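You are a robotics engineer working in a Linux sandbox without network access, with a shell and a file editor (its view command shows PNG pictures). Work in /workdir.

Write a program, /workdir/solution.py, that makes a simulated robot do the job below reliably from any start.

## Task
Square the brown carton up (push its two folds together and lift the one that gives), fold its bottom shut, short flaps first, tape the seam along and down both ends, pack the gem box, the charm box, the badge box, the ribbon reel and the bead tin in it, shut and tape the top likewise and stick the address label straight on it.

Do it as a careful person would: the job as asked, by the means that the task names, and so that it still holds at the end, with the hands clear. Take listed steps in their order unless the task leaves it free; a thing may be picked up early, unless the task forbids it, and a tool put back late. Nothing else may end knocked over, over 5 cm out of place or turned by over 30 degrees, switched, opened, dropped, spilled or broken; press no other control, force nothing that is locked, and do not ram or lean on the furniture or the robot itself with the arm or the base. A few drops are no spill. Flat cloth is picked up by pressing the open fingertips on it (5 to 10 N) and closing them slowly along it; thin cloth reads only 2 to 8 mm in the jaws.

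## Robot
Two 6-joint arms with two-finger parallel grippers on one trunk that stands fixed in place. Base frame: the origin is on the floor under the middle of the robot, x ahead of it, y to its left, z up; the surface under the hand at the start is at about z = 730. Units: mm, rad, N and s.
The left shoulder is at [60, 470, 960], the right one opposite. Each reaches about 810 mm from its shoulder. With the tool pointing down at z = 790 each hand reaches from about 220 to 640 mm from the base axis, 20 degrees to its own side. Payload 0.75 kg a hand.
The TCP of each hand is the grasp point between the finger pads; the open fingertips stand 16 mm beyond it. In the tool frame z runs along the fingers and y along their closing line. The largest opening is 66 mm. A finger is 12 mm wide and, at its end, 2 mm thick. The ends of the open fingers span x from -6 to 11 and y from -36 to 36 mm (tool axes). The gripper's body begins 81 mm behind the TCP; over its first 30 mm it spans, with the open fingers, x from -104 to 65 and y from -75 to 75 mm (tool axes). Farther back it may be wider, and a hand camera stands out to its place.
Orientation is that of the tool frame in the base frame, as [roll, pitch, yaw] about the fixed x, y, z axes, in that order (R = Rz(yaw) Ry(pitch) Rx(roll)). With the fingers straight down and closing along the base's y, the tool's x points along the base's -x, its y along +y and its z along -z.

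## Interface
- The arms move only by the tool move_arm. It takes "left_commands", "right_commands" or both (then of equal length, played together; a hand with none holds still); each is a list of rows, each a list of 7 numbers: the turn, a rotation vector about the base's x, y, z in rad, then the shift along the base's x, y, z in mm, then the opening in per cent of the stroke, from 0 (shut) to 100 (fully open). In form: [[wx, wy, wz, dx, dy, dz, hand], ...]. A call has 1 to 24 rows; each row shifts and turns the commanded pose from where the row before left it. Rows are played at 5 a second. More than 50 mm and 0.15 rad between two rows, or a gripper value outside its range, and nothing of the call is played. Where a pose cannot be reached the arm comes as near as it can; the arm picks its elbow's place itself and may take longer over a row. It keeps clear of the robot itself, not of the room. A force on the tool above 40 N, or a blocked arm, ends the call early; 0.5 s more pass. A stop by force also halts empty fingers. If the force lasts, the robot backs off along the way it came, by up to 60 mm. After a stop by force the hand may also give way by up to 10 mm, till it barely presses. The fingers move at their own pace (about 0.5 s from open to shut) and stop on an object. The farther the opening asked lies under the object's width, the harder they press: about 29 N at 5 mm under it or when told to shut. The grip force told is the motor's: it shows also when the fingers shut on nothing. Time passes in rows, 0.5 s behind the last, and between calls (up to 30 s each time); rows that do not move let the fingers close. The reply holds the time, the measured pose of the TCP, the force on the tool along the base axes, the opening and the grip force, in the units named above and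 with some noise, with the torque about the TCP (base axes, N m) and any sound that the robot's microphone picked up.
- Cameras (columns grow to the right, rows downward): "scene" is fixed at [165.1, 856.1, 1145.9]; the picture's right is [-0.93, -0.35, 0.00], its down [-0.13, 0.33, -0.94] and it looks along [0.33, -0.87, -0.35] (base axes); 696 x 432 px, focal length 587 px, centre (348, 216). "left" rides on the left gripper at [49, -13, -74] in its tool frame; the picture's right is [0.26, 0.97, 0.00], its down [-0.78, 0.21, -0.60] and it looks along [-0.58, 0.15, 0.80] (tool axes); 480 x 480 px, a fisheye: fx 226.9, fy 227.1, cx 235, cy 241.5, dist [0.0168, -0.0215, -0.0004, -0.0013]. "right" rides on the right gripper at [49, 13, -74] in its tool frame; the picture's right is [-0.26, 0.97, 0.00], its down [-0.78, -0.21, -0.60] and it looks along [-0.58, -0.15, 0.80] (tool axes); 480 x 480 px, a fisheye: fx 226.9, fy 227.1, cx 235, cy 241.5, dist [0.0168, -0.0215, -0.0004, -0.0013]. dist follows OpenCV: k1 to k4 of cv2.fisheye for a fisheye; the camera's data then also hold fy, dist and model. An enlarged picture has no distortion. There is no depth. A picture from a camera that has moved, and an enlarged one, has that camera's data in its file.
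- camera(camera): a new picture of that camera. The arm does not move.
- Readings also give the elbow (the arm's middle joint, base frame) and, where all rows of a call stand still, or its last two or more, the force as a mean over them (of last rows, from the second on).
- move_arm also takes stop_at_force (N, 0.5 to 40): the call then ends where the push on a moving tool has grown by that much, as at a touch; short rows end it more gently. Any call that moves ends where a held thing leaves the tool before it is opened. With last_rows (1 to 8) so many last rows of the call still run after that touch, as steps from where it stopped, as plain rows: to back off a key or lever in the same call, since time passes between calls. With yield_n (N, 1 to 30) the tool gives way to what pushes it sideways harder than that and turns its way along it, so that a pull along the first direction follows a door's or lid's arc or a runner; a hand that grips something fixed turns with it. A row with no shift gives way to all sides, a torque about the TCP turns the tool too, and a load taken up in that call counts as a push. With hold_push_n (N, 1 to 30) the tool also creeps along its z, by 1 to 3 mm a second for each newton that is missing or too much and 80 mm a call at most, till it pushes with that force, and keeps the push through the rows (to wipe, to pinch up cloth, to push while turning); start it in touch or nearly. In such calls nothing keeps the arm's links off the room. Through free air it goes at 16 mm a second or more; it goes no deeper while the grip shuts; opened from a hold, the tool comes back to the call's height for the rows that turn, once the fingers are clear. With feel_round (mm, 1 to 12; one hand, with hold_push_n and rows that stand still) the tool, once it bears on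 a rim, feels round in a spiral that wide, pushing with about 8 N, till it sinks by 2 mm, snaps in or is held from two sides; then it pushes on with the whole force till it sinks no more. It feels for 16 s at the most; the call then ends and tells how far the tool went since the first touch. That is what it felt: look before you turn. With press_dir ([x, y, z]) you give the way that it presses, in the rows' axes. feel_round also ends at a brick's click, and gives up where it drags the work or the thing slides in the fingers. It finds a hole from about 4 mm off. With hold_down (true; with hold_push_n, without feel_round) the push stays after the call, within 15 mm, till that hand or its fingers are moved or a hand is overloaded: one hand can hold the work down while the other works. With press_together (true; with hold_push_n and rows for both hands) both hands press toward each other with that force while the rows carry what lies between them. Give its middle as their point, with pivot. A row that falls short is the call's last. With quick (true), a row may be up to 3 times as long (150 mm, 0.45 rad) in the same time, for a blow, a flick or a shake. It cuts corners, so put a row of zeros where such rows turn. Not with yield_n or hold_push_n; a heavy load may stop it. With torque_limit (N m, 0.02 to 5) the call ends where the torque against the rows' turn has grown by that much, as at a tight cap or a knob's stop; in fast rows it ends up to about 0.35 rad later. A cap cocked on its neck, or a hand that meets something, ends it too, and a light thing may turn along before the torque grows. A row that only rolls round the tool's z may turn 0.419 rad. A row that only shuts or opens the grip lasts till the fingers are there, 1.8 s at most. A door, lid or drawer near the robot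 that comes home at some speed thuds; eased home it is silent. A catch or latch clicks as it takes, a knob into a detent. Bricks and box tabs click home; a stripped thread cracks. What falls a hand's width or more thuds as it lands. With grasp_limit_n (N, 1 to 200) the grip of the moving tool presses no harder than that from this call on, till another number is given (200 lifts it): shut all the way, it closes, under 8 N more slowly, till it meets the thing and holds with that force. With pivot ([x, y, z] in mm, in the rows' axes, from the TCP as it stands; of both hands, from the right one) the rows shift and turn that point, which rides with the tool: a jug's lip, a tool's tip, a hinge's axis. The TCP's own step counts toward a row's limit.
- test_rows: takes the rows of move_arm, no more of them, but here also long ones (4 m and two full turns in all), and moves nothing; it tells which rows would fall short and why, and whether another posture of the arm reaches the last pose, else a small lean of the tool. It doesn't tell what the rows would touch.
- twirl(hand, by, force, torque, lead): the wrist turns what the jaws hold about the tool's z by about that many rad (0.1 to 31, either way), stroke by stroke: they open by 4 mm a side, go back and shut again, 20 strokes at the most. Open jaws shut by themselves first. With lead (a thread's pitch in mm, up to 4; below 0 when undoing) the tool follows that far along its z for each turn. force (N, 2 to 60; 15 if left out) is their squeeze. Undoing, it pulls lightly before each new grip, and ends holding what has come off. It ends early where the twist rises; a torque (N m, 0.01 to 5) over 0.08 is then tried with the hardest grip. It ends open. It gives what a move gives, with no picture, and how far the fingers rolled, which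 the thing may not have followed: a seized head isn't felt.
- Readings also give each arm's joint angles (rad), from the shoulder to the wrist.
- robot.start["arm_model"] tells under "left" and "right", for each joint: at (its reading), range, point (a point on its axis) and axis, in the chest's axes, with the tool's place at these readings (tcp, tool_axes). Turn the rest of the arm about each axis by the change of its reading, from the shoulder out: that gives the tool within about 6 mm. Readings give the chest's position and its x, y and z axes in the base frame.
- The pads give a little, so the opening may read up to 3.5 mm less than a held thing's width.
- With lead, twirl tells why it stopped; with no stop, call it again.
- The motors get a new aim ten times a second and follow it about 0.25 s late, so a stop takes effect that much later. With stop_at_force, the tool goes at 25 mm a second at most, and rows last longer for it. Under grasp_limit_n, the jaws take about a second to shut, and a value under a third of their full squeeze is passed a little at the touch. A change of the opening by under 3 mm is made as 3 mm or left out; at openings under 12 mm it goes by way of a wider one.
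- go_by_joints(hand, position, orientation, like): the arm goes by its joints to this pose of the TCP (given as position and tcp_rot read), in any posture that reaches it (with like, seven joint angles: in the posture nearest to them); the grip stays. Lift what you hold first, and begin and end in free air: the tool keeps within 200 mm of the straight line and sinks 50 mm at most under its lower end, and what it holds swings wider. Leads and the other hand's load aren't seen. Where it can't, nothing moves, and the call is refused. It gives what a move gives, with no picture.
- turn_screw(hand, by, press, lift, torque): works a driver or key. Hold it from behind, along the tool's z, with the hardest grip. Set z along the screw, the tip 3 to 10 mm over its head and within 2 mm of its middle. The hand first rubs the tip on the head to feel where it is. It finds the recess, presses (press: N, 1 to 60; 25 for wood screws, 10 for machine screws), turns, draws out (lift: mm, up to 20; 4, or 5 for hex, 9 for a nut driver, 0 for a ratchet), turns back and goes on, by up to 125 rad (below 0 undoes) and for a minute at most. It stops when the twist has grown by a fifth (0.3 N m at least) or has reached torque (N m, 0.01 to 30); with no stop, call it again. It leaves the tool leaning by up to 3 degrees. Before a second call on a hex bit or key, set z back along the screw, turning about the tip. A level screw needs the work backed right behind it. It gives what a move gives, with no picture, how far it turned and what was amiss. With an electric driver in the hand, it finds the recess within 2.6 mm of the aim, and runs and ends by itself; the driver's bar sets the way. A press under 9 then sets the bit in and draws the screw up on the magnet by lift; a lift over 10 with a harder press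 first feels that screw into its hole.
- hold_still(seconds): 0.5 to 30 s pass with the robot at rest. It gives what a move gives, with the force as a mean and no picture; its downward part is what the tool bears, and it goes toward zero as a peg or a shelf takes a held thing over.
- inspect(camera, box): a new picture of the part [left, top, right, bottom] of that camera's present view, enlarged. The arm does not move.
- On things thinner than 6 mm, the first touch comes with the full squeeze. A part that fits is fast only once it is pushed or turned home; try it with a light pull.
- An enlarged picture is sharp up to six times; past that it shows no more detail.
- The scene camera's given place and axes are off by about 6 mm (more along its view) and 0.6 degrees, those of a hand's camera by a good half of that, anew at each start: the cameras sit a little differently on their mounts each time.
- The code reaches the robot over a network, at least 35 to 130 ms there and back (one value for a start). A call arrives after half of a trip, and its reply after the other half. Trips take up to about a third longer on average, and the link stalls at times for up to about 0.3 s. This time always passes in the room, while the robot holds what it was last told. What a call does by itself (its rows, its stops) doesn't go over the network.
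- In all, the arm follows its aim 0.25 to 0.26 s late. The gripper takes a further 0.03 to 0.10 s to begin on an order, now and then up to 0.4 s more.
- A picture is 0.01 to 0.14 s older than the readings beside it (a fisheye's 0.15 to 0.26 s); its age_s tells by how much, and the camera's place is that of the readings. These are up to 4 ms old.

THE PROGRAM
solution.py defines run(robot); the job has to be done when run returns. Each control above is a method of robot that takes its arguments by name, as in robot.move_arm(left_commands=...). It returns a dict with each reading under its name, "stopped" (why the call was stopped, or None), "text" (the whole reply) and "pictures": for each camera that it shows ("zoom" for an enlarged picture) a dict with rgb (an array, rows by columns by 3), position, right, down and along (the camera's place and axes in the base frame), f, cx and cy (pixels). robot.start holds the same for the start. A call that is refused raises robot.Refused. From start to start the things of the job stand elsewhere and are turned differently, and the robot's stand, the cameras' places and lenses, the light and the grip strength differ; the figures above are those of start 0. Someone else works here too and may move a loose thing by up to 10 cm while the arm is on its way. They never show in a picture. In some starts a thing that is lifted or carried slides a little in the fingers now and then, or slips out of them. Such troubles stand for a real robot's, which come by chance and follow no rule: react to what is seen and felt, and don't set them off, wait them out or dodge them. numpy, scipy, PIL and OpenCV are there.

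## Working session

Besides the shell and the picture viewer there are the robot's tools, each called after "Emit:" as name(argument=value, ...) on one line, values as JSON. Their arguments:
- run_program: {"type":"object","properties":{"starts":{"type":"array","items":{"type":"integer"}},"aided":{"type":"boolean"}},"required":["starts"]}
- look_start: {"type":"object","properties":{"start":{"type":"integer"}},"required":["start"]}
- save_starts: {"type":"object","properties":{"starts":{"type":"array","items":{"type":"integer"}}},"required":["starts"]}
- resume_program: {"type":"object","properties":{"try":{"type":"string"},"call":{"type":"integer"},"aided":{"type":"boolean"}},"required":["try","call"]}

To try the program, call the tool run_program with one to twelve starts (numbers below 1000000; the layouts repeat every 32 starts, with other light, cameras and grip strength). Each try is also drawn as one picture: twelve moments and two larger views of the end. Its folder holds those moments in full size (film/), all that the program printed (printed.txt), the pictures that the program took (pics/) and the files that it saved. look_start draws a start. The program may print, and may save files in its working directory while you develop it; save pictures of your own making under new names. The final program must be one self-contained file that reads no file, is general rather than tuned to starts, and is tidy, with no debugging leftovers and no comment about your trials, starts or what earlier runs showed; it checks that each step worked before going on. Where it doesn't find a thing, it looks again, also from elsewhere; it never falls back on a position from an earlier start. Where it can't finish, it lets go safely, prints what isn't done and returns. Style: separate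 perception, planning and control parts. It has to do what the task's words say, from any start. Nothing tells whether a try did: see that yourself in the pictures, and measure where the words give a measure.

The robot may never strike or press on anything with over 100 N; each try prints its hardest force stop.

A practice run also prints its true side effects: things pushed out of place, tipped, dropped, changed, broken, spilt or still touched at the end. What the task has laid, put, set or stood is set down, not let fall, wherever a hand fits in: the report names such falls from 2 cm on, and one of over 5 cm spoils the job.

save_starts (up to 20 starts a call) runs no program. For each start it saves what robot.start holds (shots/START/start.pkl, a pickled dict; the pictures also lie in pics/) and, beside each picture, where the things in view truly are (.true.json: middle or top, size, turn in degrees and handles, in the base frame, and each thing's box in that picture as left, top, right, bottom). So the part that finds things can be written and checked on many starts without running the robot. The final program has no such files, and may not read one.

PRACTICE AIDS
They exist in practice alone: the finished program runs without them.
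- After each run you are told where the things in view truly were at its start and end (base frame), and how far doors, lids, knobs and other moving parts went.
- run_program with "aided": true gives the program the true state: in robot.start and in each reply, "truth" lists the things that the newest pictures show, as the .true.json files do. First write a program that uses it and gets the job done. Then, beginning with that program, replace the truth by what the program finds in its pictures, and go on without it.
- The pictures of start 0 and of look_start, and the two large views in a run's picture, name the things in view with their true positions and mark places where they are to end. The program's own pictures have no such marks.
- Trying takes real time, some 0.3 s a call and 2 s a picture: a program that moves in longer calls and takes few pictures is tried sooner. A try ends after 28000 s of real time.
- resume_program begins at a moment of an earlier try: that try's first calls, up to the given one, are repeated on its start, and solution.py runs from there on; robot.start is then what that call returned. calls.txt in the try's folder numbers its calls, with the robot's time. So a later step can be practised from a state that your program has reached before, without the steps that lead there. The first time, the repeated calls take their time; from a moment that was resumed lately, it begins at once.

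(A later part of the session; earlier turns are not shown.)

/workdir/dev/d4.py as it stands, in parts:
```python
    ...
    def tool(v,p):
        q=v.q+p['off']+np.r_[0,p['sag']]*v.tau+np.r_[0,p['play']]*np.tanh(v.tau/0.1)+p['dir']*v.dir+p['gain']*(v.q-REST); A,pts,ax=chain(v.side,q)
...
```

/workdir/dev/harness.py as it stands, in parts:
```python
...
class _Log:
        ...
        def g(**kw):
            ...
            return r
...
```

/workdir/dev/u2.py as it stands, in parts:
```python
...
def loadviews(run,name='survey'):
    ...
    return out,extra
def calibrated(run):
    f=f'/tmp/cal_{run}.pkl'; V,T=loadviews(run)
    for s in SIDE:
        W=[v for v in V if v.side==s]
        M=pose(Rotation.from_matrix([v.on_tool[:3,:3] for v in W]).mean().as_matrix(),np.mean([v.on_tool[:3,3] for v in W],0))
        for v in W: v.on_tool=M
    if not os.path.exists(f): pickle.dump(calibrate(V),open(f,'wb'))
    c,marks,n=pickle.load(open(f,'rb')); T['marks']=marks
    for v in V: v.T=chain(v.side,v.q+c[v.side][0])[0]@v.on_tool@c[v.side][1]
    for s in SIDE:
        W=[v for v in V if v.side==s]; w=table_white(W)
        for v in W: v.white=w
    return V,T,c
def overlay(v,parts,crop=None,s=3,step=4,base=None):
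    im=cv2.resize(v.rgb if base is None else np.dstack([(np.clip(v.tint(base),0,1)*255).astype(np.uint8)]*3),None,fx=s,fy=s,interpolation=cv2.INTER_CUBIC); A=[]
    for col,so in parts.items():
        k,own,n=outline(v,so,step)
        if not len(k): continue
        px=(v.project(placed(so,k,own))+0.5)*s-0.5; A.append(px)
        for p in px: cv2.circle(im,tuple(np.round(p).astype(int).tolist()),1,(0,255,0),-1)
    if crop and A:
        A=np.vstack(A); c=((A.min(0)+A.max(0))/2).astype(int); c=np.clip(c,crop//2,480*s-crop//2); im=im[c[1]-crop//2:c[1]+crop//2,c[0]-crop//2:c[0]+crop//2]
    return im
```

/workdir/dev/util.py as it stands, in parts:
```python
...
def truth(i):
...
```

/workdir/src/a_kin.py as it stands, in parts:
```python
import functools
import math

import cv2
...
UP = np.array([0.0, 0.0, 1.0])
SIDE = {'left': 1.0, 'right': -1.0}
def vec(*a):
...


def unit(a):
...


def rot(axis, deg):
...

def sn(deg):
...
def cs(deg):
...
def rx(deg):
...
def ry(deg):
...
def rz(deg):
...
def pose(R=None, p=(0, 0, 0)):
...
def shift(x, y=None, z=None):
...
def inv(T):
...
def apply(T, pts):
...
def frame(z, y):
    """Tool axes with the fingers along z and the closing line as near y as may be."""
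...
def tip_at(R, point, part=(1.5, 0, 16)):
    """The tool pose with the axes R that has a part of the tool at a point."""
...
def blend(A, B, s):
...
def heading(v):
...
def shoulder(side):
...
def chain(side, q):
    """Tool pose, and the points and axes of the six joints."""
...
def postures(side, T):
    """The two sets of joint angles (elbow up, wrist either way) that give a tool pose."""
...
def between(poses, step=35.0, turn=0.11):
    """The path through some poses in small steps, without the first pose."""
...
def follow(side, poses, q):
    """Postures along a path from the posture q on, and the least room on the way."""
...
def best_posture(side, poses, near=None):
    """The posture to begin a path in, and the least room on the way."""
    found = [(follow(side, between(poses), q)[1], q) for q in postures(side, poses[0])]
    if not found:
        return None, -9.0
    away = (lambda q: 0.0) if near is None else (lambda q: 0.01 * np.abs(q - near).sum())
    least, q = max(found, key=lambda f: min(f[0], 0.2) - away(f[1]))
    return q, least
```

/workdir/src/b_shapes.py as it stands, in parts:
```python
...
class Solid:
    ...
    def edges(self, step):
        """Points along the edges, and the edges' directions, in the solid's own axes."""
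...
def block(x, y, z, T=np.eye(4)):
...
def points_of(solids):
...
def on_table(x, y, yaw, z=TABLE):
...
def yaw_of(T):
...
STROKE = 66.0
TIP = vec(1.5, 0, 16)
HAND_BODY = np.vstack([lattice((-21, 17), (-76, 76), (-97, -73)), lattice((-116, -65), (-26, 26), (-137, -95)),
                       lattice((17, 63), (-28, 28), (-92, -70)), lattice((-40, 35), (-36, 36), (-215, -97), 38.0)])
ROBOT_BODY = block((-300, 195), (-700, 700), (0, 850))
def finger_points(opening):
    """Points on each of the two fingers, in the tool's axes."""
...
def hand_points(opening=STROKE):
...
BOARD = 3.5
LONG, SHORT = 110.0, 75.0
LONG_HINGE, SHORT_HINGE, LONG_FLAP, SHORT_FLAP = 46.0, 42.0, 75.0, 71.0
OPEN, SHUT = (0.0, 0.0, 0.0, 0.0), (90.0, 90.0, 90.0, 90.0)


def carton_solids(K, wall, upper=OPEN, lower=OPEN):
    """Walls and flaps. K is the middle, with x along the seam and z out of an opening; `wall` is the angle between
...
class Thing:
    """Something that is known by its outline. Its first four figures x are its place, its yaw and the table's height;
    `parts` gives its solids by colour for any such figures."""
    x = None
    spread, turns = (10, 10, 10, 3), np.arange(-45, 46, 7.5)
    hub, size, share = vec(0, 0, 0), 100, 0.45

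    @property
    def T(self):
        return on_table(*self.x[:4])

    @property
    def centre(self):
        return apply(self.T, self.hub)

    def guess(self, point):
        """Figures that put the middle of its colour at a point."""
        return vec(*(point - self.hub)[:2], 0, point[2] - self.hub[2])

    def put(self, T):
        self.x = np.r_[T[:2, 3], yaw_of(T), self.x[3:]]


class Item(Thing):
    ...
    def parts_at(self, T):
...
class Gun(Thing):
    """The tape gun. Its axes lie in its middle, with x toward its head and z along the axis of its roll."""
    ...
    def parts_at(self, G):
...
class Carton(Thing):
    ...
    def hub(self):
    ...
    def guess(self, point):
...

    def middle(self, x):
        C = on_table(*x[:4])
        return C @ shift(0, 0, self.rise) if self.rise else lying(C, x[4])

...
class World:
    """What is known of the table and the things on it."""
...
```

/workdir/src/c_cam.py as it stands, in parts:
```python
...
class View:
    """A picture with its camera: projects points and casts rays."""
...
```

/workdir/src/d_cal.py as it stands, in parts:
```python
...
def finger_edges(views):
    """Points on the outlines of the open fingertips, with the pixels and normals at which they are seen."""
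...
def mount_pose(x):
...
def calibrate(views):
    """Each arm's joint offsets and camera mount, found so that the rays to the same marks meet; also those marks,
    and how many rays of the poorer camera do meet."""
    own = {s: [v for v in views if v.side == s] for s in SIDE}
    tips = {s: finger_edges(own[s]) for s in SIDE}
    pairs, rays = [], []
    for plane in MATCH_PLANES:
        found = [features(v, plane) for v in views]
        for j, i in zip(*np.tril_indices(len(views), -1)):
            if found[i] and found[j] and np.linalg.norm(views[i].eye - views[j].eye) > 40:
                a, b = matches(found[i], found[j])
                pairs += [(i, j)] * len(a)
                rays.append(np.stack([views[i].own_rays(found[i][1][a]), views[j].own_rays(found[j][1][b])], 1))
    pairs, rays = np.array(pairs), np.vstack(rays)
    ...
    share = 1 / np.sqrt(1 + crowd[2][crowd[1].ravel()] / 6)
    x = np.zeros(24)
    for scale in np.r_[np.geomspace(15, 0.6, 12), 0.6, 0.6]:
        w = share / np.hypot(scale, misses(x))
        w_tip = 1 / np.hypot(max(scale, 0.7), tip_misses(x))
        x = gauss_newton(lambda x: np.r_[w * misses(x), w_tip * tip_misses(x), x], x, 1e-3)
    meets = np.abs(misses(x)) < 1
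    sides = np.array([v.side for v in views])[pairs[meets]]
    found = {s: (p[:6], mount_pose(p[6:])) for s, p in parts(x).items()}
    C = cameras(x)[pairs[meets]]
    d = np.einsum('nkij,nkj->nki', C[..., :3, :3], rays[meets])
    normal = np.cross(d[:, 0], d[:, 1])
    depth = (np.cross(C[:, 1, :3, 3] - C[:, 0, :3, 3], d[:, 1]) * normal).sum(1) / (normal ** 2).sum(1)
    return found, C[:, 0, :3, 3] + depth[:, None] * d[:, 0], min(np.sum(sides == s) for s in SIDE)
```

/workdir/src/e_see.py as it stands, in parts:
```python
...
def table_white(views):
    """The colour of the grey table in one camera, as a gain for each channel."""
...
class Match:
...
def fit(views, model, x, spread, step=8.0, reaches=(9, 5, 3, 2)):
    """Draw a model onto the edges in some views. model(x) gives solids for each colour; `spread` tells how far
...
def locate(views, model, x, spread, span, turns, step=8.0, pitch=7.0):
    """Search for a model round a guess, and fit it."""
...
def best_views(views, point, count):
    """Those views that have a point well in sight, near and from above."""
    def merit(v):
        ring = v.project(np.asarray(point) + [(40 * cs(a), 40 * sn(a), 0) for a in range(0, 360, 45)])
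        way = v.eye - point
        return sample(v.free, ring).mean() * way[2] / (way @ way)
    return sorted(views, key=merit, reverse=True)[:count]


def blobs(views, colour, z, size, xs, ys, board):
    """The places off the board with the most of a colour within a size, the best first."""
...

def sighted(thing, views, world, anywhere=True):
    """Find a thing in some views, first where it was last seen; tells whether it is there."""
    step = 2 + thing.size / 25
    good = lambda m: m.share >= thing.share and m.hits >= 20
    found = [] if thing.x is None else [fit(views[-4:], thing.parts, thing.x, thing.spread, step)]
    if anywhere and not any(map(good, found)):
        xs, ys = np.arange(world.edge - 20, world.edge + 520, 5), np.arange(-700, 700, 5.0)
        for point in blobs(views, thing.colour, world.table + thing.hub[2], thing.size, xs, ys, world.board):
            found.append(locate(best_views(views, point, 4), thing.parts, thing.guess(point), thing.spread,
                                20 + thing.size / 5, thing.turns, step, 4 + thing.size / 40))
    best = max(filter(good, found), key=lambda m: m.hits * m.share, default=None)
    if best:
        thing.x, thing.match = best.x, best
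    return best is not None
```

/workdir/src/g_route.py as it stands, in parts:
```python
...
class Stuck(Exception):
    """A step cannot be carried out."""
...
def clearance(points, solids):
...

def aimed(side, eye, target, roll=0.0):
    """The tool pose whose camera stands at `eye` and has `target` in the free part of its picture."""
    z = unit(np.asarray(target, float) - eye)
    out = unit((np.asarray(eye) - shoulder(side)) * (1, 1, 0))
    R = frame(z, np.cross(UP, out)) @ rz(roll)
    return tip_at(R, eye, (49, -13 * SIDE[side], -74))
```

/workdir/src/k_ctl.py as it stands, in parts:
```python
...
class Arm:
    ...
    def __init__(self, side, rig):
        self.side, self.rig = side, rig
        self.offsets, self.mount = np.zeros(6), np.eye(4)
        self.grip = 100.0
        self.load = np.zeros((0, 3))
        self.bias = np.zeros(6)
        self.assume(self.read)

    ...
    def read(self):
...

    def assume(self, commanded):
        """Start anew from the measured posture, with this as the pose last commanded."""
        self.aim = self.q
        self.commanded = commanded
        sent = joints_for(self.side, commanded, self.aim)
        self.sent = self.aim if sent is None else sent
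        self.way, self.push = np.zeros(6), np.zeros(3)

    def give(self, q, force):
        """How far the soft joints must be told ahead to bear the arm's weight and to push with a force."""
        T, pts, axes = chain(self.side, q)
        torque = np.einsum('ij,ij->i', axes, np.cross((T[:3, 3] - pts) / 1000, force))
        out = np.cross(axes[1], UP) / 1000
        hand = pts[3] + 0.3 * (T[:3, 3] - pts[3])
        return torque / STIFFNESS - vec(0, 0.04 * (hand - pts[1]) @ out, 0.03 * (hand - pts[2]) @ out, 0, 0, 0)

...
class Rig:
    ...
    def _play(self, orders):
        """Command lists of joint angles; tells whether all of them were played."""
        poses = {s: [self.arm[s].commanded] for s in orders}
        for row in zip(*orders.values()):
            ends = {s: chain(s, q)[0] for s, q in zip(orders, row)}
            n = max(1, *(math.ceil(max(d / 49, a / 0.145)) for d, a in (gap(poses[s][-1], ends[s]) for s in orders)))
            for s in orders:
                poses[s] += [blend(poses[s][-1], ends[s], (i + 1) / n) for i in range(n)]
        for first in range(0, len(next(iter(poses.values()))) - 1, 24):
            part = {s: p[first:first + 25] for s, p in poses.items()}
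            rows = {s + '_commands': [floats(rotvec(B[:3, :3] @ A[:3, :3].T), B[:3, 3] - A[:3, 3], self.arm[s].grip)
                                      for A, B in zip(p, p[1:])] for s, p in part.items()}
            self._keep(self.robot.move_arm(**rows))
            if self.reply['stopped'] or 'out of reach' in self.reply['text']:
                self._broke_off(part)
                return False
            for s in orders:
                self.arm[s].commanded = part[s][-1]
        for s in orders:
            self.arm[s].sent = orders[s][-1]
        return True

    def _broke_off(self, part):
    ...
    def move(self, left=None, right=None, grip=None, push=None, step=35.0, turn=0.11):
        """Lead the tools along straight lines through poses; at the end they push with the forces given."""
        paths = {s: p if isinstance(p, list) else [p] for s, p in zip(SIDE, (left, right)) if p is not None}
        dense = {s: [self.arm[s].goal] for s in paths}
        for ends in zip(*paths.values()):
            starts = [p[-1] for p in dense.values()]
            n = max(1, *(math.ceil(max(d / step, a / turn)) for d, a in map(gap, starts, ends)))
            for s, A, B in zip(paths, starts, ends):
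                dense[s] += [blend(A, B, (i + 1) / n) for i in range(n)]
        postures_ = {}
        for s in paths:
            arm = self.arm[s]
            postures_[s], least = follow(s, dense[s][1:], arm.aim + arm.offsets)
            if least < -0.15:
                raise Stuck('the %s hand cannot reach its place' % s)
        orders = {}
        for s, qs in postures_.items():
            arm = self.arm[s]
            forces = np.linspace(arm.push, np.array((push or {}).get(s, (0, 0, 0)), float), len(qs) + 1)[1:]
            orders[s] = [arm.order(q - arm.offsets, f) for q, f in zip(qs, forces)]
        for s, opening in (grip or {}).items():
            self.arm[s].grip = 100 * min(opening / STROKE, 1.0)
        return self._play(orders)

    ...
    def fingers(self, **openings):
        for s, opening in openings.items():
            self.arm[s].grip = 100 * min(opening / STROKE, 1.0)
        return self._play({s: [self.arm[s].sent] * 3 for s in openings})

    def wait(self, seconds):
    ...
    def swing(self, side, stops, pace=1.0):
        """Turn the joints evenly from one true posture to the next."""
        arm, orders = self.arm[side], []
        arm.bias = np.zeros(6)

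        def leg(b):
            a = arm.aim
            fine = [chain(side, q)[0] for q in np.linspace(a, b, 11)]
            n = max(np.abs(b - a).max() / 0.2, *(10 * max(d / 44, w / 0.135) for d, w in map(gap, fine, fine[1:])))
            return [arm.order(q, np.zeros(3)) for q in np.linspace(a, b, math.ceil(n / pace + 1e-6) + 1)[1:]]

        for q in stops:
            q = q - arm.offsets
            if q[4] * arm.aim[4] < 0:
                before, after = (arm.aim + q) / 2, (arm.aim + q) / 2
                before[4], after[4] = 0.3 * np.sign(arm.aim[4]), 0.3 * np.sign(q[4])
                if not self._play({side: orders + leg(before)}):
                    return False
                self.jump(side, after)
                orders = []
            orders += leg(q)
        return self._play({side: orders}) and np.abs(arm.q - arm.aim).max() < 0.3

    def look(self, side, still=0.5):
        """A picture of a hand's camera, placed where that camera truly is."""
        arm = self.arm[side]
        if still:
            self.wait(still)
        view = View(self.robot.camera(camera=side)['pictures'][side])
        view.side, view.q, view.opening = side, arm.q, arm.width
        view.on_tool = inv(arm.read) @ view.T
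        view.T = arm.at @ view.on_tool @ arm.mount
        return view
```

View /tmp/a.png

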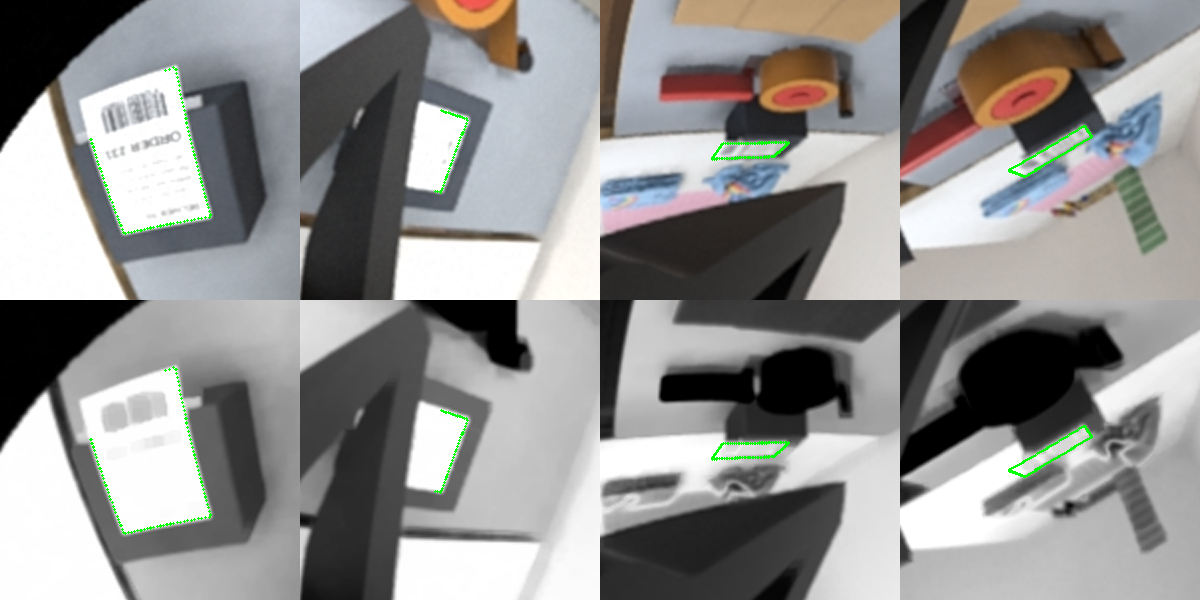

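```bash
cd /workdir/src; python3 - <<'EOF'
s=open('e_see.py').read()
s=s.replace('''    return sorted(views, key=merit, reverse=True)[:count]''','''    ranked = sorted(views, key=merit, reverse=True)[:count]
    return [v for v in ranked if merit(v) >= 0.35 * merit(ranked[0])]''')
s=s[:s.index('def sighted')]+'''def sighted(thing, views, world, anywhere=True):
    """Find a thing in some views, first where it was last seen; tells whether it is there."""
    step = 2 + thing.size / 25
    good = lambda m: m.share >= thing.share and m.hits >= 20
    found = []
    if thing.x is not None:
        near = best_views(views, thing.centre, 4)
        found = [fit(near, thing.parts, x, thing.spread(x), step) for x in thing.variants(thing.x)]
    if anywhere and not any(m.share > thing.share + 0.15 for m in found):
        xs, ys = np.arange(world.edge - 20, world.edge + 520, 5), np.arange(-700, 700, 5.0)
        for point in blobs(views, thing.colour, world.table + thing.hub[2], thing.size, xs, ys, world.board):
            for x in thing.variants(thing.guess(point)):
                found.append(locate(best_views(views, point, 4), thing.parts, x, thing.spread(x),
                                    20 + thing.size / 5, thing.turns, step, 4 + thing.size / 40))
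    best = max(filter(good, found), key=lambda m: m.hits * m.share, default=None)
    if best:
        thing.x, thing.match = best.x, best
    return best is not None


def seen_in_hand(thing, view, held):
    """A held thing's pose in the tool's axes, from the pose that it should have; None if it is not seen there."""
    slid = lambda x: pose(ry(x[3]) @ rx(x[4]) @ rz(x[5]), x[:3]) @ held
    model = lambda x: thing.parts_at(view.tool @ slid(x))
    found = [fit([view], model, vec(0, 0, z, turn, 0, 0), (8, 1.5, 8, 10, 2, 2), 3, (16, 10, 5, 3))
             for z, turn in ((0, 0), (0, 12), (0, -12), (10, 0))]
    best = max(found, key=lambda m: m.hits * m.share)
    thing.match = best
    return slid(best.x) if best.share >= 0.5 and best.hits >= 20 else None
'''
open('e_see.py','w').write(s)

s=open('b_shapes.py').read()
s=s.replace("    spread, turns = (10, 10, 10, 3), np.arange(-45, 46, 7.5)\n","    turns = np.arange(-45, 46, 7.5)\n")
s=s.replace('''    def put(self, T):
        self.x = np.r_[T[:2, 3], yaw_of(T), self.x[3:]]
''','''    def spread(self, x):
        """How far each figure may be off."""
        return (10, 10, 10, 3)

    def variants(self, x):
        return [x]

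    def put(self, T):
        self.x = np.r_[T[:2, 3], yaw_of(T), T[2, 3], self.x[4:]]
''')
s=s.replace('''    @property
    def spread(self):
        return (20, 20, 10, 3, *((0.3,) * 5 if self.wall < 5 else (6,) * 5))

''','')
s=s.replace('''    def middle(self, x):''','''    def spread(self, x):
        return (20, 20, 10, 3, *(0.3 if x[4] < 5 else 6,) * 5)

    def variants(self, x):
        if self.rise or x[4] < 5:
            return [x]
        return [x] + [np.r_[x[:4], wall, OPEN] for wall in (2, 25, 50, 70)]

    def stand(self, K, rise, lower):
        """Take it to stand with its middle at K and its upper flaps open."""
        self.rise, self.lower = rise, lower
        self.x = vec(*K[:2, 3], yaw_of(K), K[2, 3] - rise, 90, *OPEN)

    def middle(self, x):''')
s=s.replace("OPEN, SHUT = (0.0, 0.0, 0.0, 0.0), (90.0, 90.0, 90.0, 90.0)","OPEN, SHUT = (0.0, 0.0, 0.0, 0.0), (90.0, 90.0, 90.0, 90.0)\nTOP, ON_FLAPS, ON_BOTTOM, FLOOR = LONG_HINGE + BOARD, LONG_HINGE + LONG_FLAP, 47.0, -39.5")
open('b_shapes.py','w').write(s)

s=open('d_cal.py').read()
s=s.replace('''    """Each arm's joint offsets and camera mount, found''','''    """Each arm's joint offsets and its camera's pose on the tool, found''')
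s=s.replace('''    tips = {s: finger_edges(own[s]) for s in SIDE}
''','''    for mine in own.values():
        told = np.array([v.on_tool for v in mine])
        for v in mine:
            v.on_tool = pose(Rotation.from_matrix(told[:, :3, :3]).mean().as_matrix(), told[:, :3, 3].mean(0))
    tips = {s: finger_edges(own[s]) for s in SIDE}
''')
s=s.replace("found = {s: (p[:6], mount_pose(p[6:])) for s, p in parts(x).items()}","found = {s: (p[:6], own[s][0].on_tool @ mount_pose(p[6:])) for s, p in parts(x).items()}")
open('d_cal.py','w').write(s)

s=open('a_kin.py').read()
s=s.replace("found = [(follow(side, between(poses), q)[1], q) for q in postures(side, poses[0])]","way = between(poses, 60.0, 0.2)\n    found = [(follow(side, way, q)[1], q) for q in postures(side, poses[0])]")
open('a_kin.py','w').write(s)

s=open('g_route.py').read()
s=s[:s.index('def aimed')]+'''def choose(options, margins, enough):
    """The first option whose least margin is enough, or else the one where it is greatest; also that margin."""
    best, chosen = -np.inf, None
    for option in options:
        least = np.inf
        for m in margins(option):
            least = min(least, m)
            if least <= best:
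                break
        else:
            best, chosen = least, option
            if least >= enough:
                break
    return chosen, best


def margin(side, poses, solids, points=hand_points()):
    """How well a hand can follow a path, in mm: its clearance, with 150 mm for each rad that its joints have left."""
    joints = 150 * best_posture(side, poses)[1]
    return joints if joints < -50 else min(joints, clearance(np.vstack([apply(T, points) for T in poses]), solids))


def by_cost(*choices):
    """All combinations from some lists of (value, cost), the cheapest first."""
    combined = sorted(itertools.product(*choices), key=lambda c: sum(cost for _, cost in c))
    return [tuple(value for value, _ in c) for c in combined]


def around(middle, reach, step, cost=1.0):
    """Values round a middle, each with a cost that grows with its distance from there."""
    return [(middle + d, cost * (d / reach) ** 2) for d in np.arange(-reach, reach + 1e-6, step)]


def aimed(side, eye, target, roll, dip=0.0):
    """The tool pose whose camera stands at `eye` and has `target` in the free part of its picture."""
    z = unit(np.asarray(target, float) - eye)
    out = unit((np.asarray(eye) - shoulder(side)) * (1, 1, 0))
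    return tip_at(frame(z, np.cross(UP, out)) @ rz(roll) @ ry(dip), eye, (49, -13 * SIDE[side], -74))


def outlook(side, target, distance, rise, turn, solids, load):
    """A tool pose to look at a target from: about `rise` degrees above it, `turn` degrees round from the shoulder."""
    home = heading(shoulder(side) - target)

    def pose_for(turn, rise, distance, roll):
        eye = target + distance * rz(home + turn) @ vec(cs(rise), 0, sn(rise))
        return aimed(side, eye, target, roll, 12)

    options = by_cost(around(turn, 60, 20, 2), around(rise, 24, 12), around(distance, 50, 50), around(0, 60, 30))
    return pose_for(*choose(options, lambda o: [margin(side, [pose_for(*o)], solids, load)], 25)[0])
'''
open('g_route.py','w').write(s)
s=open('a_kin.py').read()
s=s.replace("import functools\n","import functools\nimport itertools\n")
open('a_kin.py','w').write(s)

s=open('k_ctl.py').read()
s=s.replace("self.offsets, self.mount = np.zeros(6), np.eye(4)","self.offsets, self.camera, self.white = np.zeros(6), None, None")
s=s.replace("        self.load = np.zeros((0, 3))\n","        self.load, self.weight = np.zeros((0, 3)), 0.0\n")
s=s.replace("np.cross((T[:3, 3] - pts) / 1000, force))","np.cross((T[:3, 3] - pts) / 1000, force + self.weight * UP))")
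s=s.replace('''    def assume(self, commanded):''','''    @property
    def points(self):
        """Points on the hand and on what it holds, in the tool's axes."""
        return np.vstack([hand_points(self.width), self.load])

    def place(self, view):
        """Put a view of this arm's camera where that camera truly was."""
        view.tool, view.on_tool, view.white = chain(self.side, view.q + self.offsets)[0], self.camera, self.white
        view.T = view.tool @ self.camera

    def assume(self, commanded):''')
s=s[:s.index('    def look(self')]+'''    def look(self, side):
        arm = self.arm[side]
        self.wait(0.5)
        view = View(self.robot.camera(camera=side)['pictures'][side])
        view.side, view.q, view.opening, view.on_tool = side, arm.q, arm.width, inv(arm.read) @ view.T
        if arm.camera is not None:
            arm.place(view)
        return view
'''
s=s.replace('''"""Command lists of joint angles; tells whether all of them were played."""''','''"""Command lists of joint angles."""''')
s=s.replace('''                self._broke_off(part)
                return False
''','''                self._broke_off(part)
                raise Stuck('a move ended early')
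''').replace('''            self.arm[s].sent = orders[s][-1]
        return True
''','''            self.arm[s].sent = orders[s][-1]
''').replace("        return self._play(orders)","        self._play(orders)").replace("        return self._play({s: [self.arm[s].sent]","        self._play({s: [self.arm[s].sent]")
s=s.replace('''                if not self._play({side: orders + leg(before)}):
                    return False
''','''                self._play({side: orders + leg(before)})
''').replace('''        return self._play({side: orders}) and np.abs(arm.q - arm.aim).max() < 0.3
''','''        self._play({side: orders})
        if np.abs(arm.q - arm.aim).max() > 0.3:
            arm.assume(arm.commanded)
            raise Stuck('the %s arm took another posture' % side)
''')
open('k_ctl.py','w').write(s)
EOF
cat > h_plan.py <<'EOF'


# ---------------------------------------------------------------- planning: hand poses for the flat carton
def other(side):
    return 'right' if side == 'left' else 'left'


def above(T, height):
    return shift(0, 0, height) @ T


def drawn_back(T, length):
    return T @ shift(0, 0, -length)


def drag_pose(C, side, height):
    """Shut fingertips over one half of the flat carton at C."""
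    s = SIDE[side]
    spot = (0, 60, 7.5 + height) if s > 0 else (0, -170, 10.5 + height)
    return C @ tip_at(frame((0, -s * sn(30), -cs(30)), (-s, 0, 0)), spot, (-4, 0, 16))


def ledge_pose(C, height):
    """The left fingertips over the rim of the lower layer that stands out from under the upper one."""
    return C @ tip_at(frame((sn(43), 0, -cs(43)), (1, 0, 0)), (-116.5, -10, BOARD + height))


def fold_pose(C, wall, out=0.0):
    """The right fingertips on the fold that rises, pushing it a little ahead of the angle `wall`."""
    r = 2 * SHORT - np.interp(wall, (2, 40, 75, 100), (2, 4, 4, 8))
    y = np.interp(wall, (30, 70, 100), (9, 4, 0)) - LONG - 4 - r * cs(wall) - out
    tilt = np.interp(wall, (90, 130), (25, 40))
    return C @ tip_at(frame((0, sn(tilt), -cs(tilt)), (1, 0, 0)), (-60, y, 2 + r * sn(wall)), (7, 0, 16))


def squaring_spot(world):
    """Where the flat carton is to be squared; None if it can stay where it lies."""
    carton, solids = world.carton, world.solids(world.carton)
    body = apply(inv(carton.T), points_of(carton.solids()))

    def margins(C):
        yield apply(C, body)[:, 0].min() - world.edge + 10
        yield clearance(np.vstack([apply(blend(carton.T, C, t), body) for t in (0.5, 0.75, 1)]), solids) + 5
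        yield margin('left', [drawn_back(ledge_pose(C, 0), 40), ledge_pose(C, 0)], solids, hand_points(0))
        yield margin('right', [fold_pose(C, 2, 20)] + [fold_pose(C, a) for a in (2, 45, 90, 132)], solids, hand_points(40)) + 5

    if min(margins(carton.T)) >= 10 and abs(carton.x[2]) < 18:
        return None
    options = by_cost(around(490, 60, 15), around(carton.x[1], 120, 15), around(0, 12, 6))
    return choose([on_table(*o, carton.x[3]) for o in options], margins, 20)[0]


# ---------------------------------------------------------------- planning: hand poses for the flaps and the tape
# K is the standing carton's middle, with x along the seam to the left and y toward the right arm.
def on_flap(half, hinge, bend, r):
    """How far out and how high a fingertip is that bears on a flap."""
    return half + BOARD / 2 - r * sn(bend) + BOARD * cs(bend), hinge + r * cs(bend) + BOARD * sn(bend)


def end_pose(K, side, inward, up, across=26.0):
    """A hand astride an end wall: the middle between its fingertips, from the short flap's hinge."""
    s = SIDE[side]
    R = frame((0, s * sn(20), -cs(20)), (-s, 0, 0))
    return K @ tip_at(R, (s * (LONG + BOARD / 2 - inward), s * across, SHORT_HINGE + up))


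def short_flap_path(K, side):
    """The open hand comes down outside a short flap and lays it over with its inner finger."""
    places = [(-59, 110, 0), (-59, 49, 0)]
    for bend in range(0, 91, 10):
        inward, up = on_flap(-BOARD / 2, 0, bend, 49)
        places.append((-inward - 34, up, 26 * (bend / 90) ** 2))
    return [end_pose(K, side, *place) for place in places]


def left_on_top(K, x, y, up):
    return K @ tip_at(frame((-sn(45), 0, -cs(45)), (0, -1, 0)), (x, y, LONG_HINGE + up))


def anvil_path(K):
    """The left hand comes astride the far long flap and sets a finger against the wall under it."""
    return [left_on_top(K, 150, -65, 90), left_on_top(K, 80, -65, 10), left_on_top(K, 80, -56, 1)]


def near_flap_pose(K, bend, out=0.0, up=0.0, x=45.0):
    y, z = on_flap(SHORT, LONG_HINGE, bend, 62 - bend / 7.5)
    return K @ tip_at(frame((0, -sn(35), -cs(35)), (1, 0, 0)), (x, y + out, z + up))


def far_flap_pose(K, bend, out=0.0, up=0.0):
    y, z = on_flap(SHORT, LONG_HINGE, bend, 55)
    return left_on_top(K, 45, -y - out, z - LONG_HINGE + up)


def hold_pose(K, up):
    """The left hand's two fingertips on the two long flaps."""
    return left_on_top(K, 55, 0, BOARD + up)


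def side_hold_pose(K, up):
    """The shut left hand on the far half of the top, out of the gun's way."""
    return K @ tip_at(frame((0, sn(45), -cs(45)), (-1, 0, 0)), (-10, -50, TOP + up), (-4, 0, 16))


GUN_TAKEN = pose(frame((sn(40), 0, -cs(40)), (0, -1, 0)), (-48, -17.5, -7))
GUN_HELD = inv(pose(frame((sn(50), 0, -cs(50)), (0, -1, 0)), (-48, -17.5, -9)))


def roller_pose(K, held, s, z, lean):
    """The hand that holds the gun with the middle of its roller over a place of the seam."""
    a, b = vec(-sn(lean), 0, -cs(lean)), vec(-cs(lean), 0, sn(lean))
    return K @ pose(np.column_stack([a, b, np.cross(a, b)]), (s, 0, TOP + z)) @ shift(-Gun.ROLLER) @ inv(held)


def gun_take_path(G):
    return [G @ shift(x, 0, z) @ GUN_TAKEN for x, z in ((-20, 100), (-15, 50), (-15, 4), (0, 0))]


def shutting_margins(world, K, rise):
    """How well the flaps can be shut and taped where the carton has its middle at K."""
    goods = [] if rise == ON_FLAPS else world.items
    body = block((-114, 114), (-79, 79), (-rise, ON_FLAPS), K)
    solids = world.solids(world.carton, *goods)
    yield K[0, 3] - world.edge - 70
    yield clearance(body.points(), solids)
    rolling = [roller_pose(K, GUN_HELD, *p) for p in
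               ((-190, 40, 0), (-140, -56, 0), (-124, 0, 0), (0, 12, 22), (128, 2, 52), (124, -52, 55), (150, 60, 30))]
    with_gun = np.vstack([hand_points(20), apply(GUN_HELD, points_of(Gun.BODY))])
    yield margin('right', rolling, world.solids(world.carton, world.gun, *goods), with_gun)
    shut = block((-114, 114), (-79, 79), (-rise, TOP), K)
    yield margin('right', gun_take_path(world.gun.T @ Gun.MIDDLE), [shut], hand_points(46)) + 8
    for side in SIDE:
        yield margin(side, short_flap_path(K, side)[::3] + [end_pose(K, side, 15, -30), end_pose(K, side, 15, 100)], solids)
    yield margin('left', anvil_path(K) + [far_flap_pose(K, 0, 25), hold_pose(K, 0)], solids)
    yield margin('right', [near_flap_pose(K, 0, 25, 60), near_flap_pose(K, 0, 15), near_flap_pose(K, 90, x=-25)], solids)
    yield margin('left', [side_hold_pose(K, 60), side_hold_pose(K, 0)], solids)


def standing_spots(world, rise, x, y, yaw):
    return [on_table(*o, world.carton.x[3] + rise) for o in by_cost(around(x, 60, 12), around(y, 90, 15), around(yaw, 18, 6))]


# ---------------------------------------------------------------- planning: carrying and turning the carton
def kept_up(poses, body, table, height):
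    """The poses, each raised so that the lowest point of a body is at a height above the table."""
    return [above(K, table + height - apply(K, body)[:, 2].min()) for K in poses]


def carrying(world, K1, lift):
    """How to bring the carton's middle to K1 by one of its open flaps: the hand and its path."""
    carton, solids = world.carton, world.solids(world.carton)
    K0, parts = carton.K, carton.parts(carton.x)['brown']
    body = apply(inv(K0), points_of(carton.solids()))

    def plan(side, flap, turn, way, lean, along):
        end = K1 @ pose(rz(turn))
        middles = [K0, *kept_up([blend(K0, end, t) for t in np.linspace(0, 1, 9)], body, carton.x[3], lift), end]
        grip = inv(K0) @ parts[3 * flap + 1].T @ pose(frame((sn(lean), 0, -cs(lean)), (0, way, 0)), (along - lean, 0, 57))
        hands = [K @ grip for K in middles]
        return side, [drawn_back(hands[0], 60), *hands, drawn_back(hands[-1], 60)], middles

    def margins(option):
        side, hands, middles = plan(*option)
        yield margin(side, hands, solids + [world.top])
        yield clearance(np.vstack([apply(K, body) for K in middles[2:-1]]), solids) + 15

    options = by_cost([('left', 0), ('right', 0.1)], [(2, 0), (3, 0)], [(0, 0), (180, 0)], [(1, 0), (-1, 0)],
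                      around(0, 40, 20), around(0, 30, 30))
    chosen, least = choose(options, margins, 25)
    return plan(*chosen)[:2], least


def clamp_pose(side, wall, tilt, out=0.0):
    """An open hand astride an upright edge of the carton, in the carton's axes."""
    s = SIDE[side]
    way = -s * vec(cs(35), -sn(35), 0)
    spot = s * vec(113.5 - 33 * sn(35) - SHORT * cs(wall), 33 * cs(35) - 78.25, 0) + CLAMP[:3, 3] - out * way
    corner = vec(7 if tilt > 0 else -4, 0, 16)
    return tip_at(frame(way, np.cross(way, UP)), spot) @ shift(corner) @ pose(ry(-tilt)) @ shift(-corner)


CLAMP = pose(rz(-28.4), (0, 0, -23))


def turning_over(K0, wall, x, y, axis):
    """The carton's and the hands' paths for half a turn about the line between two opposite upright edges."""
    start = K0 @ CLAMP
    body = points_of([block((-114, 114), (-79, 79), (-ON_FLAPS, TOP))])
    steps = np.linspace(0, 1, 13)
    middles = [blend(start, on_table(x, y, axis), t) @ pose(rx(180 * t)) @ inv(CLAMP) for t in steps]
    middles = kept_up(middles, body, K0[2, 3] - ON_FLAPS, 0)
    hands = {s: [K @ clamp_pose(s, wall, 35 * cs(180 * t)) for K, t in zip(middles, steps)] for s in SIDE}
    ends = {s: [middles[k] @ clamp_pose(s, wall, tilt, 45) for k, tilt in ((0, 35), (-1, -35))] for s in SIDE}
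    return middles, hands, ends, np.vstack([apply(K, body) for K in middles[1:]])


def turning_margins(world, K0, wall, end):
    solids = world.solids(world.carton) + [world.top]
    middles, hands, ends, swept = turning_over(K0, wall, *end)
    yield end[0] - world.edge - 70
    yield clearance(swept + (0, 0, 20), solids[:-1]) + 10
    for s in SIDE:
        path = [above(ends[s][0], 90), ends[s][0], *(above(T, 20) for T in hands[s][::2]), hands[s][-1], ends[s][1]]
        yield margin(s, path, solids)


def turning_ends(K0):
    return by_cost(around(K0[0, 3] + 10, 45, 15), around(K0[1, 3] + 45, 45, 15), around(100, 20, 10))


# ---------------------------------------------------------------- planning: packing
# along the seam, across it, and above the floor: the middle stays free of the short flaps' swing
BERTHS = {'gem box': (-36, -20, 0), 'charm box': (33, 38, 0), 'badge box': (0, 27, 30),
          'ribbon reel': (33, -42, 0), 'bead tin': (0, -42, 28)}


def berth(K, item):
    s, across, height = BERTHS[item.name]
    return K @ pose(rz(90 * np.sign(across)), (s, across, FLOOR + height))


def item_grip(item, lean):
    """The tool's pose in an item's axes: across its width, leaning along its length."""
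    return tip_at(frame((sn(lean), 0, -cs(lean)), (0, 1, 0)), (5 + 0.2 * (item.length - item.width), 0, item.height - 18))


def shaft(K, wall=90.0, bends=OPEN):
    """The open carton's walls and flaps, thickened outward."""
    parts = carton_solids(K, wall, bends)
    return [block((-130, 130), (-BOARD / 2, 60), (p.low, p.high), p.T) for k, p in enumerate(parts) if k % 3 < 2]


def lowering(K, walls, item, held, packed):
    """The hand's way from above the rim down to an item's berth, and its margin."""
    body = points_of([item.body(np.eye(4))])
    points = np.vstack([hand_points(item.width + 8), apply(held, body)])
    place = berth(K, item)
    home = unit((shoulder('left') - K[:3, 3]) * (1, 1, 0))

    def path(tilt, lean, nod):
        low = place @ shift(item.hub) @ pose(rx(tilt) @ ry(lean)) @ shift(-item.hub)
        low = kept_up([low], body, place[2, 3], 2)[0]
        high = pose(rot(np.cross(UP, home), nod) @ low[:3, :3], low[:3, 3] + (K[:3, 3] - low[:3, 3]) * 0.4)
        high = kept_up([high], body, K[2, 3] + ON_FLAPS, 15)[0]
        return [T @ inv(held) for T in (high, blend(high, low, 0.3), above(low, 60), above(low, 30), low)]

    def margins(option):
        way = path(*option)
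        yield 2.5 * clearance(np.vstack([apply(T, points) for T in way[1:]]), walls)
        yield 2.5 * clearance(apply(way[-1], hand_points(item.width + 8)), packed) + 5
        yield margin('left', way, [ROBOT_BODY], points)

    chosen, least = choose(by_cost(around(0, 12, 4), around(0, 12, 6), [(0, 0), (12, 0.3), (24, 0.6)]), margins, 15)
    return path(*chosen), least


def packing_margins(world, K):
    yield K[0, 3] - world.edge - 70
    body = block((-114, 114), (-79, 79), (-ON_BOTTOM, ON_FLAPS), K)
    yield clearance(body.points(), world.solids(world.carton, *world.items))
    yield clearance(body.points(), [s for item in world.items for s in item.solids()]) - 10
    for item in (world.items[k] for k in (0, 1, 3)):
        yield lowering(K, shaft(K), item, inv(item_grip(item, 20)), [])[1]


def picking(world, item):
    """The left hand's way down onto an item, the item's pose in the shut hand, and the margin."""
    solids = world.solids(item)

    def plan(yaw, lean, skew, tilt):
        grip = item_grip(item, lean)
        tip = shift(apply(grip, TIP))
        T = item.T @ pose(rz(yaw)) @ tip @ pose(rz(skew) @ rx(tilt)) @ inv(tip) @ grip
        return [drawn_back(T, 75), drawn_back(T, 25), T], inv(grip)

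    def margins(option):
        way = plan(*option)[0]
        yield 5 * clearance(apply(way[-1], np.vstack(finger_points(STROKE))), item.solids())
        yield margin('left', way + [above(way[-1], 50)], solids) + 3

    home = heading(item.T[:3, 3] - shoulder('left')) - yaw_of(item.T)
    yaws = around(home, 180, 20, 0.5) if item.disc else [(0, 0), (180, 0)]
    loose = [[(0, 0)]] * 2 if item.disc else [around(0, 24, 8), around(0, 15, 5)]
    chosen, least = choose(by_cost(yaws, around(20, 10, 10), *loose), margins, 20)
    return *plan(*chosen), least


# ---------------------------------------------------------------- planning: the label
def label_grip(tilt, yaw):
    """The tool's pose in the label's axes, with the fingertips just over its near end."""
    R = ry(tilt) @ rz(yaw) @ frame((1, 0, 0), UP)
    return tip_at(R, (-40, -0.35 * yaw, 0))


def labelling(world):
    """The right hand's grip on the label and the label's place on the top, with the margin."""
    K, L = world.carton.K, world.label.T @ shift(world.label.hub)
    solids = world.solids() + [world.top]
    rest = world.solids(world.label, world.carton) + [world.top]

    def margins(option):
        yaw, tilt, half = option
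        take, lay = L @ label_grip(tilt, yaw), K @ shift(0, half, TOP) @ label_grip(30, yaw)
        yield margin('right', [drawn_back(take, 60), take, above(take, 120)], rest, hand_points(30))
        yield margin('right', [above(lay, 90), above(lay, 8), drawn_back(above(lay, 8), 50)], rest, hand_points(26))
        yield clearance(np.vstack([apply(T, HAND_BODY) for T in (take, above(lay, 8))]), solids) + 5

    options = by_cost(around(0, 50, 10), around(25, 10, 5, 0.3), [(36, 0), (-36, 0.2)])
    return choose(options, margins, 20)
EOF
cd ../dev; python3 - <<'EOF'
s=open('u2.py').read()
s=s[:s.index('def calibrated')]+'''def calibrated(run):
    f=f'/tmp/cal2_{run}.pkl'; V,T=loadviews(run)
    if not os.path.exists(f): pickle.dump(calibrate(V),open(f,'wb'))
    c,marks,n=pickle.load(open(f,'rb')); T['marks']=marks
    for v in V: v.on_tool=c[v.side][1]; v.tool=chain(v.side,v.q+c[v.side][0])[0]; v.T=v.tool@v.on_tool
    for s in SIDE:
        W=[v for v in V if v.side==s]; w=table_white(W)
        for v in W: v.white=w
    return V,T,c
'''+s[s.index('def overlay'):]
open('u2.py','w').write(s)
EOF
cat > lay.py <<'EOF'
exec(open('/workdir/dev/u2.py').read())
KNOWN=json.load(open('/workdir/dev/known.json')) if os.path.exists('/workdir/dev/known.json') else {}
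def layout(i):
    T=truth(i); T.update(KNOWN.get(str(i),{})); w=World(); w.table=730.0
    if 'brown carton' not in T or any(t.name not in T for t in w.items): return None
    c=T['brown carton']; l=T['address label']
    if 'red tape gun' in T: g=T['red tape gun']['centre']
    else: g=(min((449,499,549),key=lambda x:abs(x-39-c['centre'][0]-25)),min(range(-381,-180,50),key=lambda y:abs(y+361-(0.7*c['centre'][1]+0.3*(l['centre'][1]+520)))))
    w.edge=g[0]-201; w.gun.x=vec(*g[:2],2,730)
    w.board=block((-3,300),(g[1]+45,g[1]+525),(-50,400),pose(ry(30),(w.edge+390,0,730)))
    w.carton.x=vec(*c['centre'][:2],c['yaw']+90,730,2,0,0,0,0)
    w.label.x=vec(*l['centre'][:2],l['yaw']+90,730)
    for t in w.items: t.x=vec(*T[t.name]['centre'][:2],T[t.name]['yaw'],730)
    return w
EOF
python3 - <<'EOF'
import pickle,json
K={}
for i in (3,10,15,20):
    T=pickle.load(open(f'/workdir/runs/069_start{i}/survey.pkl','rb'))[1]; K[i]={n:{k:t[k] for k in('centre','yaw')} for n,t in T.items() if 'yaw' in t}
json.dump(K,open('known.json','w'))
EOF
cat > p1.py <<'EOF'
exec(open('lay.py').read())
np.set_printoptions(precision=0)
d=lambda T:'(%.0f,%.0f,%.0f)'%(*T[:2,3],yaw_of(T))
for i in map(int,sys.argv[1:]):
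    w=layout(i)
    if not w: continue
    t0=time.time(); c=w.carton; print(i,'E',w.edge,'gun',w.gun.x[1],'from',d(c.T),end=' ')
    C=squaring_spot(w); print('sq',C is not None and d(C),'%.0fs'%(time.time()-t0))
    if C is not None: c.put(C)
    c.x[4]=87
    K,m=choose(standing_spots(w,ON_FLAPS,430,-60,144),lambda K:shutting_margins(w,K,ON_FLAPS),20); print('   shut',d(K),vec(*shutting_margins(w,K,ON_FLAPS)),'%.0fs'%(time.time()-t0))
    (s,h),m=carrying(w,K,15); print('   carry',s,'%.0f'%m,end=''); c.stand(K,ON_FLAPS,OPEN)
    e,m=choose(turning_ends(K),lambda e:turning_margins(w,K,90,e),20); print('   flip',vec(*e),vec(*turning_margins(w,K,90,e)),'%.0fs'%(time.time()-t0))
    K=turning_over(K,90,*e)[0][-1]@pose(rx(180)); c.stand(K,ON_BOTTOM,SHUT); c.x[3]=730
    K,m=choose(standing_spots(w,ON_BOTTOM,420,0,135),lambda K:packing_margins(w,K),14); print('   pack',d(K),vec(*packing_margins(w,K)),'%.0fs'%(time.time()-t0),end='')
    (s,h),m=carrying(w,K,10); print('   carry',s,'%.0f'%m); c.stand(K,ON_BOTTOM,SHUT); packed=[]; print('   items',end='')
    for it in w.items:
        way,held,m=picking(w,it); m2=lowering(K,shaft(K),it,held,packed)[1]; print(' %.0f/%.0f'%(m,m2),end=''); it.put(berth(K,it)); packed+=it.solids()
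    print('  here',vec(*shutting_margins(w,K,ON_BOTTOM)),'%.0fs'%(time.time()-t0))
    K,m=choose(standing_spots(w,ON_BOTTOM,420,-30,144),lambda K:shutting_margins(w,K,ON_BOTTOM),20); c.stand(K,ON_BOTTOM,SHUT); c.x[5:]=90
    print('   top',d(K),vec(*shutting_margins(w,K,ON_BOTTOM)),'label',labelling(w),'%.0fs'%(time.time()-t0))
EOF
python3 p1.py 1 20 15
```

```text
1 E 298 gun -281.0 from (460,80,0) sq (505,65,-6) 1s
   shut (394,-75,150) [26. 51. 26. 45. 57. 87. 64. 53. 21.] 2s
   carry left -1   flip [419. -30. 100.] [51. 46. 10.  3.] 6s
   pack (420,45,123) [52. 97. 20.  4.  4.  4.] 139s   carry left 46
   items 29/4 40/4 20/23 25/3 30/11  here [   52.    97. -1350.    45.    83.    47.    12.    61. -1350.] 140s
   top (420,-30,150) [52. 71. 14. 45. 58. 51. 31. 31. 30.] label ((np.float64(-20.0), np.float64(25.0), 36), np.float64(25.707980933791532)) 142s
20 E 348 gun -181.0 from (497,153,0) sq False 0s
   shut (406,-30,144) [-12.  29.  -3. -14.  69.  68.  33.  53.   7.] 2s
   carry left -1   flip [446.  15.  90.] [28. 33. 42. 21.] 3s
   pack (432,45,123) [14. 93. 73.  4.  4.  4.] 59s   carry left 52
   items 22/4 26/4 52/23 35/3 29/11  here [   14.    93. -1350.    32.    84.    42.    12.    62. -1350.] 60s
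   top (420,-15,150) [ 2. 49.  9.  2. 58. 37. 27. 33. 36.] label ((np.float64(-20.0), np.float64(35.0), 36), np.float64(16.9301948520241)) 61s
15 E 248 gun -381.0 from (410,-20,0) sq (490,-20,-12) 1s
   shut (394,-75,150) [76. 61. 26. 27. 57. 87. 64. 53. 21.] 2s
   carry left 10   flip [419. -30. 100.] [101.  25.  10.   8.] 6s
   pack (420,0,117) [102.  80.   2.   1.   4.   4.] 91s   carry right 27
   items 19/-11 26/4 31/20 35/3 30/11  here [  102.    80. -1350.    27.    71.    69.    15.    58. -1350.] 92s
   top (420,-30,150) [102.  66.  14.  27.  58.  51.  31.  31.  30.] label ((np.float64(-20.0), np.float64(30.0), 36), np.float64(25.707980933791532)) 96sTraceback (most recent call last):
  File "<stdin>", line 4, in <module>
KeyError: 'centre'
```

```bash
cd /workdir/dev; python3 - <<'EOF'
import pickle,json
K={}
for i in (3,10,15,20):
    T=pickle.load(open(f'/workdir/runs/069_start{i}/survey.pkl','rb'))[1]; K[i]={n:{k:t[k] for k in('centre','yaw')} for n,t in T.items() if 'yaw' in t and 'centre' in t}
json.dump(K,open('known.json','w'))
EOF
cat > p2.py <<'EOF'
exec(open('lay.py').read())
np.set_printoptions(precision=1)
w=layout(1); c=w.carton; c.put(on_table(505,65,-6)); c.x[4]=87
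for K in (on_table(394,-75,150,851),on_table(430,-60,144,851)):
    (s,h),m=carrying(w,K,15); print(s,m,h[1][:3,2],h[1][:3,1],h[-2][:3,2],best_posture(s,h)[1],[round(clearance(np.vstack([apply(T,hand_points()) for T in h]),[so])) for so in w.solids(c)+[w.top]])
    q=best_posture(s,h)[0]; print(np.array(follow(s,h,q)[0])[::3].round(2))
K=on_table(420,45,123,777)
for it in w.items:
  for lean in (15,20,25):
    held=inv(item_grip(it,lean)); way,m=lowering(K,shaft(K),it,held,[]); body=apply(held,points_of([it.body(np.eye(4))]))
    print(it.name,lean,'%.1f'%m,[vec(*[clearance(apply(T,p),shaft(K)) for T in way]) for p in (hand_points(it.width+8),body)],'%.0f'%(150*best_posture('left',way)[1]))
EOF
python3 p2.py
```

```text
left -0.9555697868138395 [ 0.9 -0.4  0. ] [0. 0. 1.] [ 0.3 -0.2 -0.9] 0.5509917829551823 [-1, 288, 201, 235, 233, 314, 136, 250, 69, 113, 330, 79]
[[ 1.2  0.6  2.3 -2.4  1.4  1.4]
 [ 1.1  0.4  2.  -2.2  1.   1.2]
 [ 1.1  0.4  1.4 -1.   0.9  0.5]
 [ 1.   0.6  1.  -0.3  1.2  0.4]
 [ 1.   0.6  0.9 -0.2  1.3  0.5]]
left -0.9555697868138395 [ 0.9 -0.4  0. ] [0. 0. 1.] [ 0.3 -0.2 -0.9] 0.4575667039725989 [-1, 274, 198, 247, 242, 315, 136, 245, 69, 113, 330, 79]
[[ 1.2  0.6  2.3 -2.4  1.4  1.4]
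 [ 1.1  0.4  2.  -2.2  1.   1.2]
 [ 1.1  0.4  1.4 -1.   0.9  0.4]
 [ 0.9  0.6  0.9 -0.3  1.2  0.2]
 [ 0.9  0.6  0.8 -0.1  1.3  0.3]]
gem box 15 0.7 [array([42. , 34.1,  9.6,  2.2,  2.2]), array([33.7,  7.5,  0.3,  0.3,  0.3])] 23
gem box 20 4.0 [array([42.4, 29.7,  6.3,  2.2,  1.6]), array([24.4,  8.8,  2.3,  2.3,  2.3])] 22
gem box 25 -10.4 [array([43. , 24.9, -2. , -2. , -4.2]), array([15. , 10.6,  5. ,  5. ,  5. ])] 9
charm box 15 3.5 [array([39.2, 30.7,  8. ,  5.1,  2.4]), array([27.4, 13.8,  1.4,  1.4,  1.4])] 42
charm box 20 3.5 [array([38.9, 23.5, 14.2, 13.3,  4. ]), array([25.9, 13.6,  1.4,  1.4,  1.4])] 23
charm box 25 9.4 [array([39.9, 20.4,  4.8,  4.8,  3.7]), array([21.3, 15.5,  4. ,  4. ,  4. ])] 38
badge box 15 20.2 [array([41.9, 38.3, 22.3, 18.7, 12.9]), array([22.8, 16.4,  8.1,  8.1,  8.1])] 39
badge box 20 26.2 [array([42.5, 38.7, 19. , 18.3, 11.4]), array([21.3, 18.1, 10.5, 10.5, 10.5])] 39
badge box 25 26.2 [array([42.8, 30.9, 11.6, 11.6, 11.6]), array([21.3, 18.1, 10.5, 10.5, 10.5])] 35
ribbon reel 15 0.9 [array([38.6, 27.9,  1. ,  1. ,  0.4]), array([25.1, 15. ,  1.6,  1.6,  1.6])] 54
ribbon reel 20 4.0 [array([38.8, 17.7,  4.7,  4.7,  3.2]), array([24.5, 15. ,  1.6,  1.6,  1.6])] 45
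ribbon reel 25 2.5 [array([39.4, 18.2,  1. ,  1. ,  1. ]), array([22. , 16.6,  4.1,  4.1,  4.1])] 51
bead tin 15 8.2 [array([38.9, 33.5, 21. , 21. ,  8.3]), array([21.2, 15.8,  3.3,  3.3,  3.3])] 44
bead tin 20 11.4 [array([39.6, 34.1, 22.2, 22.2,  4.6]), array([22.6, 17.6,  5.8,  5.8,  5.8])] 44
bead tin 25 15.0 [array([40.4, 34.7, 22.9, 22.9,  6.4]), array([23.7, 17. ,  6. ,  6. ,  6. ])] 44
```

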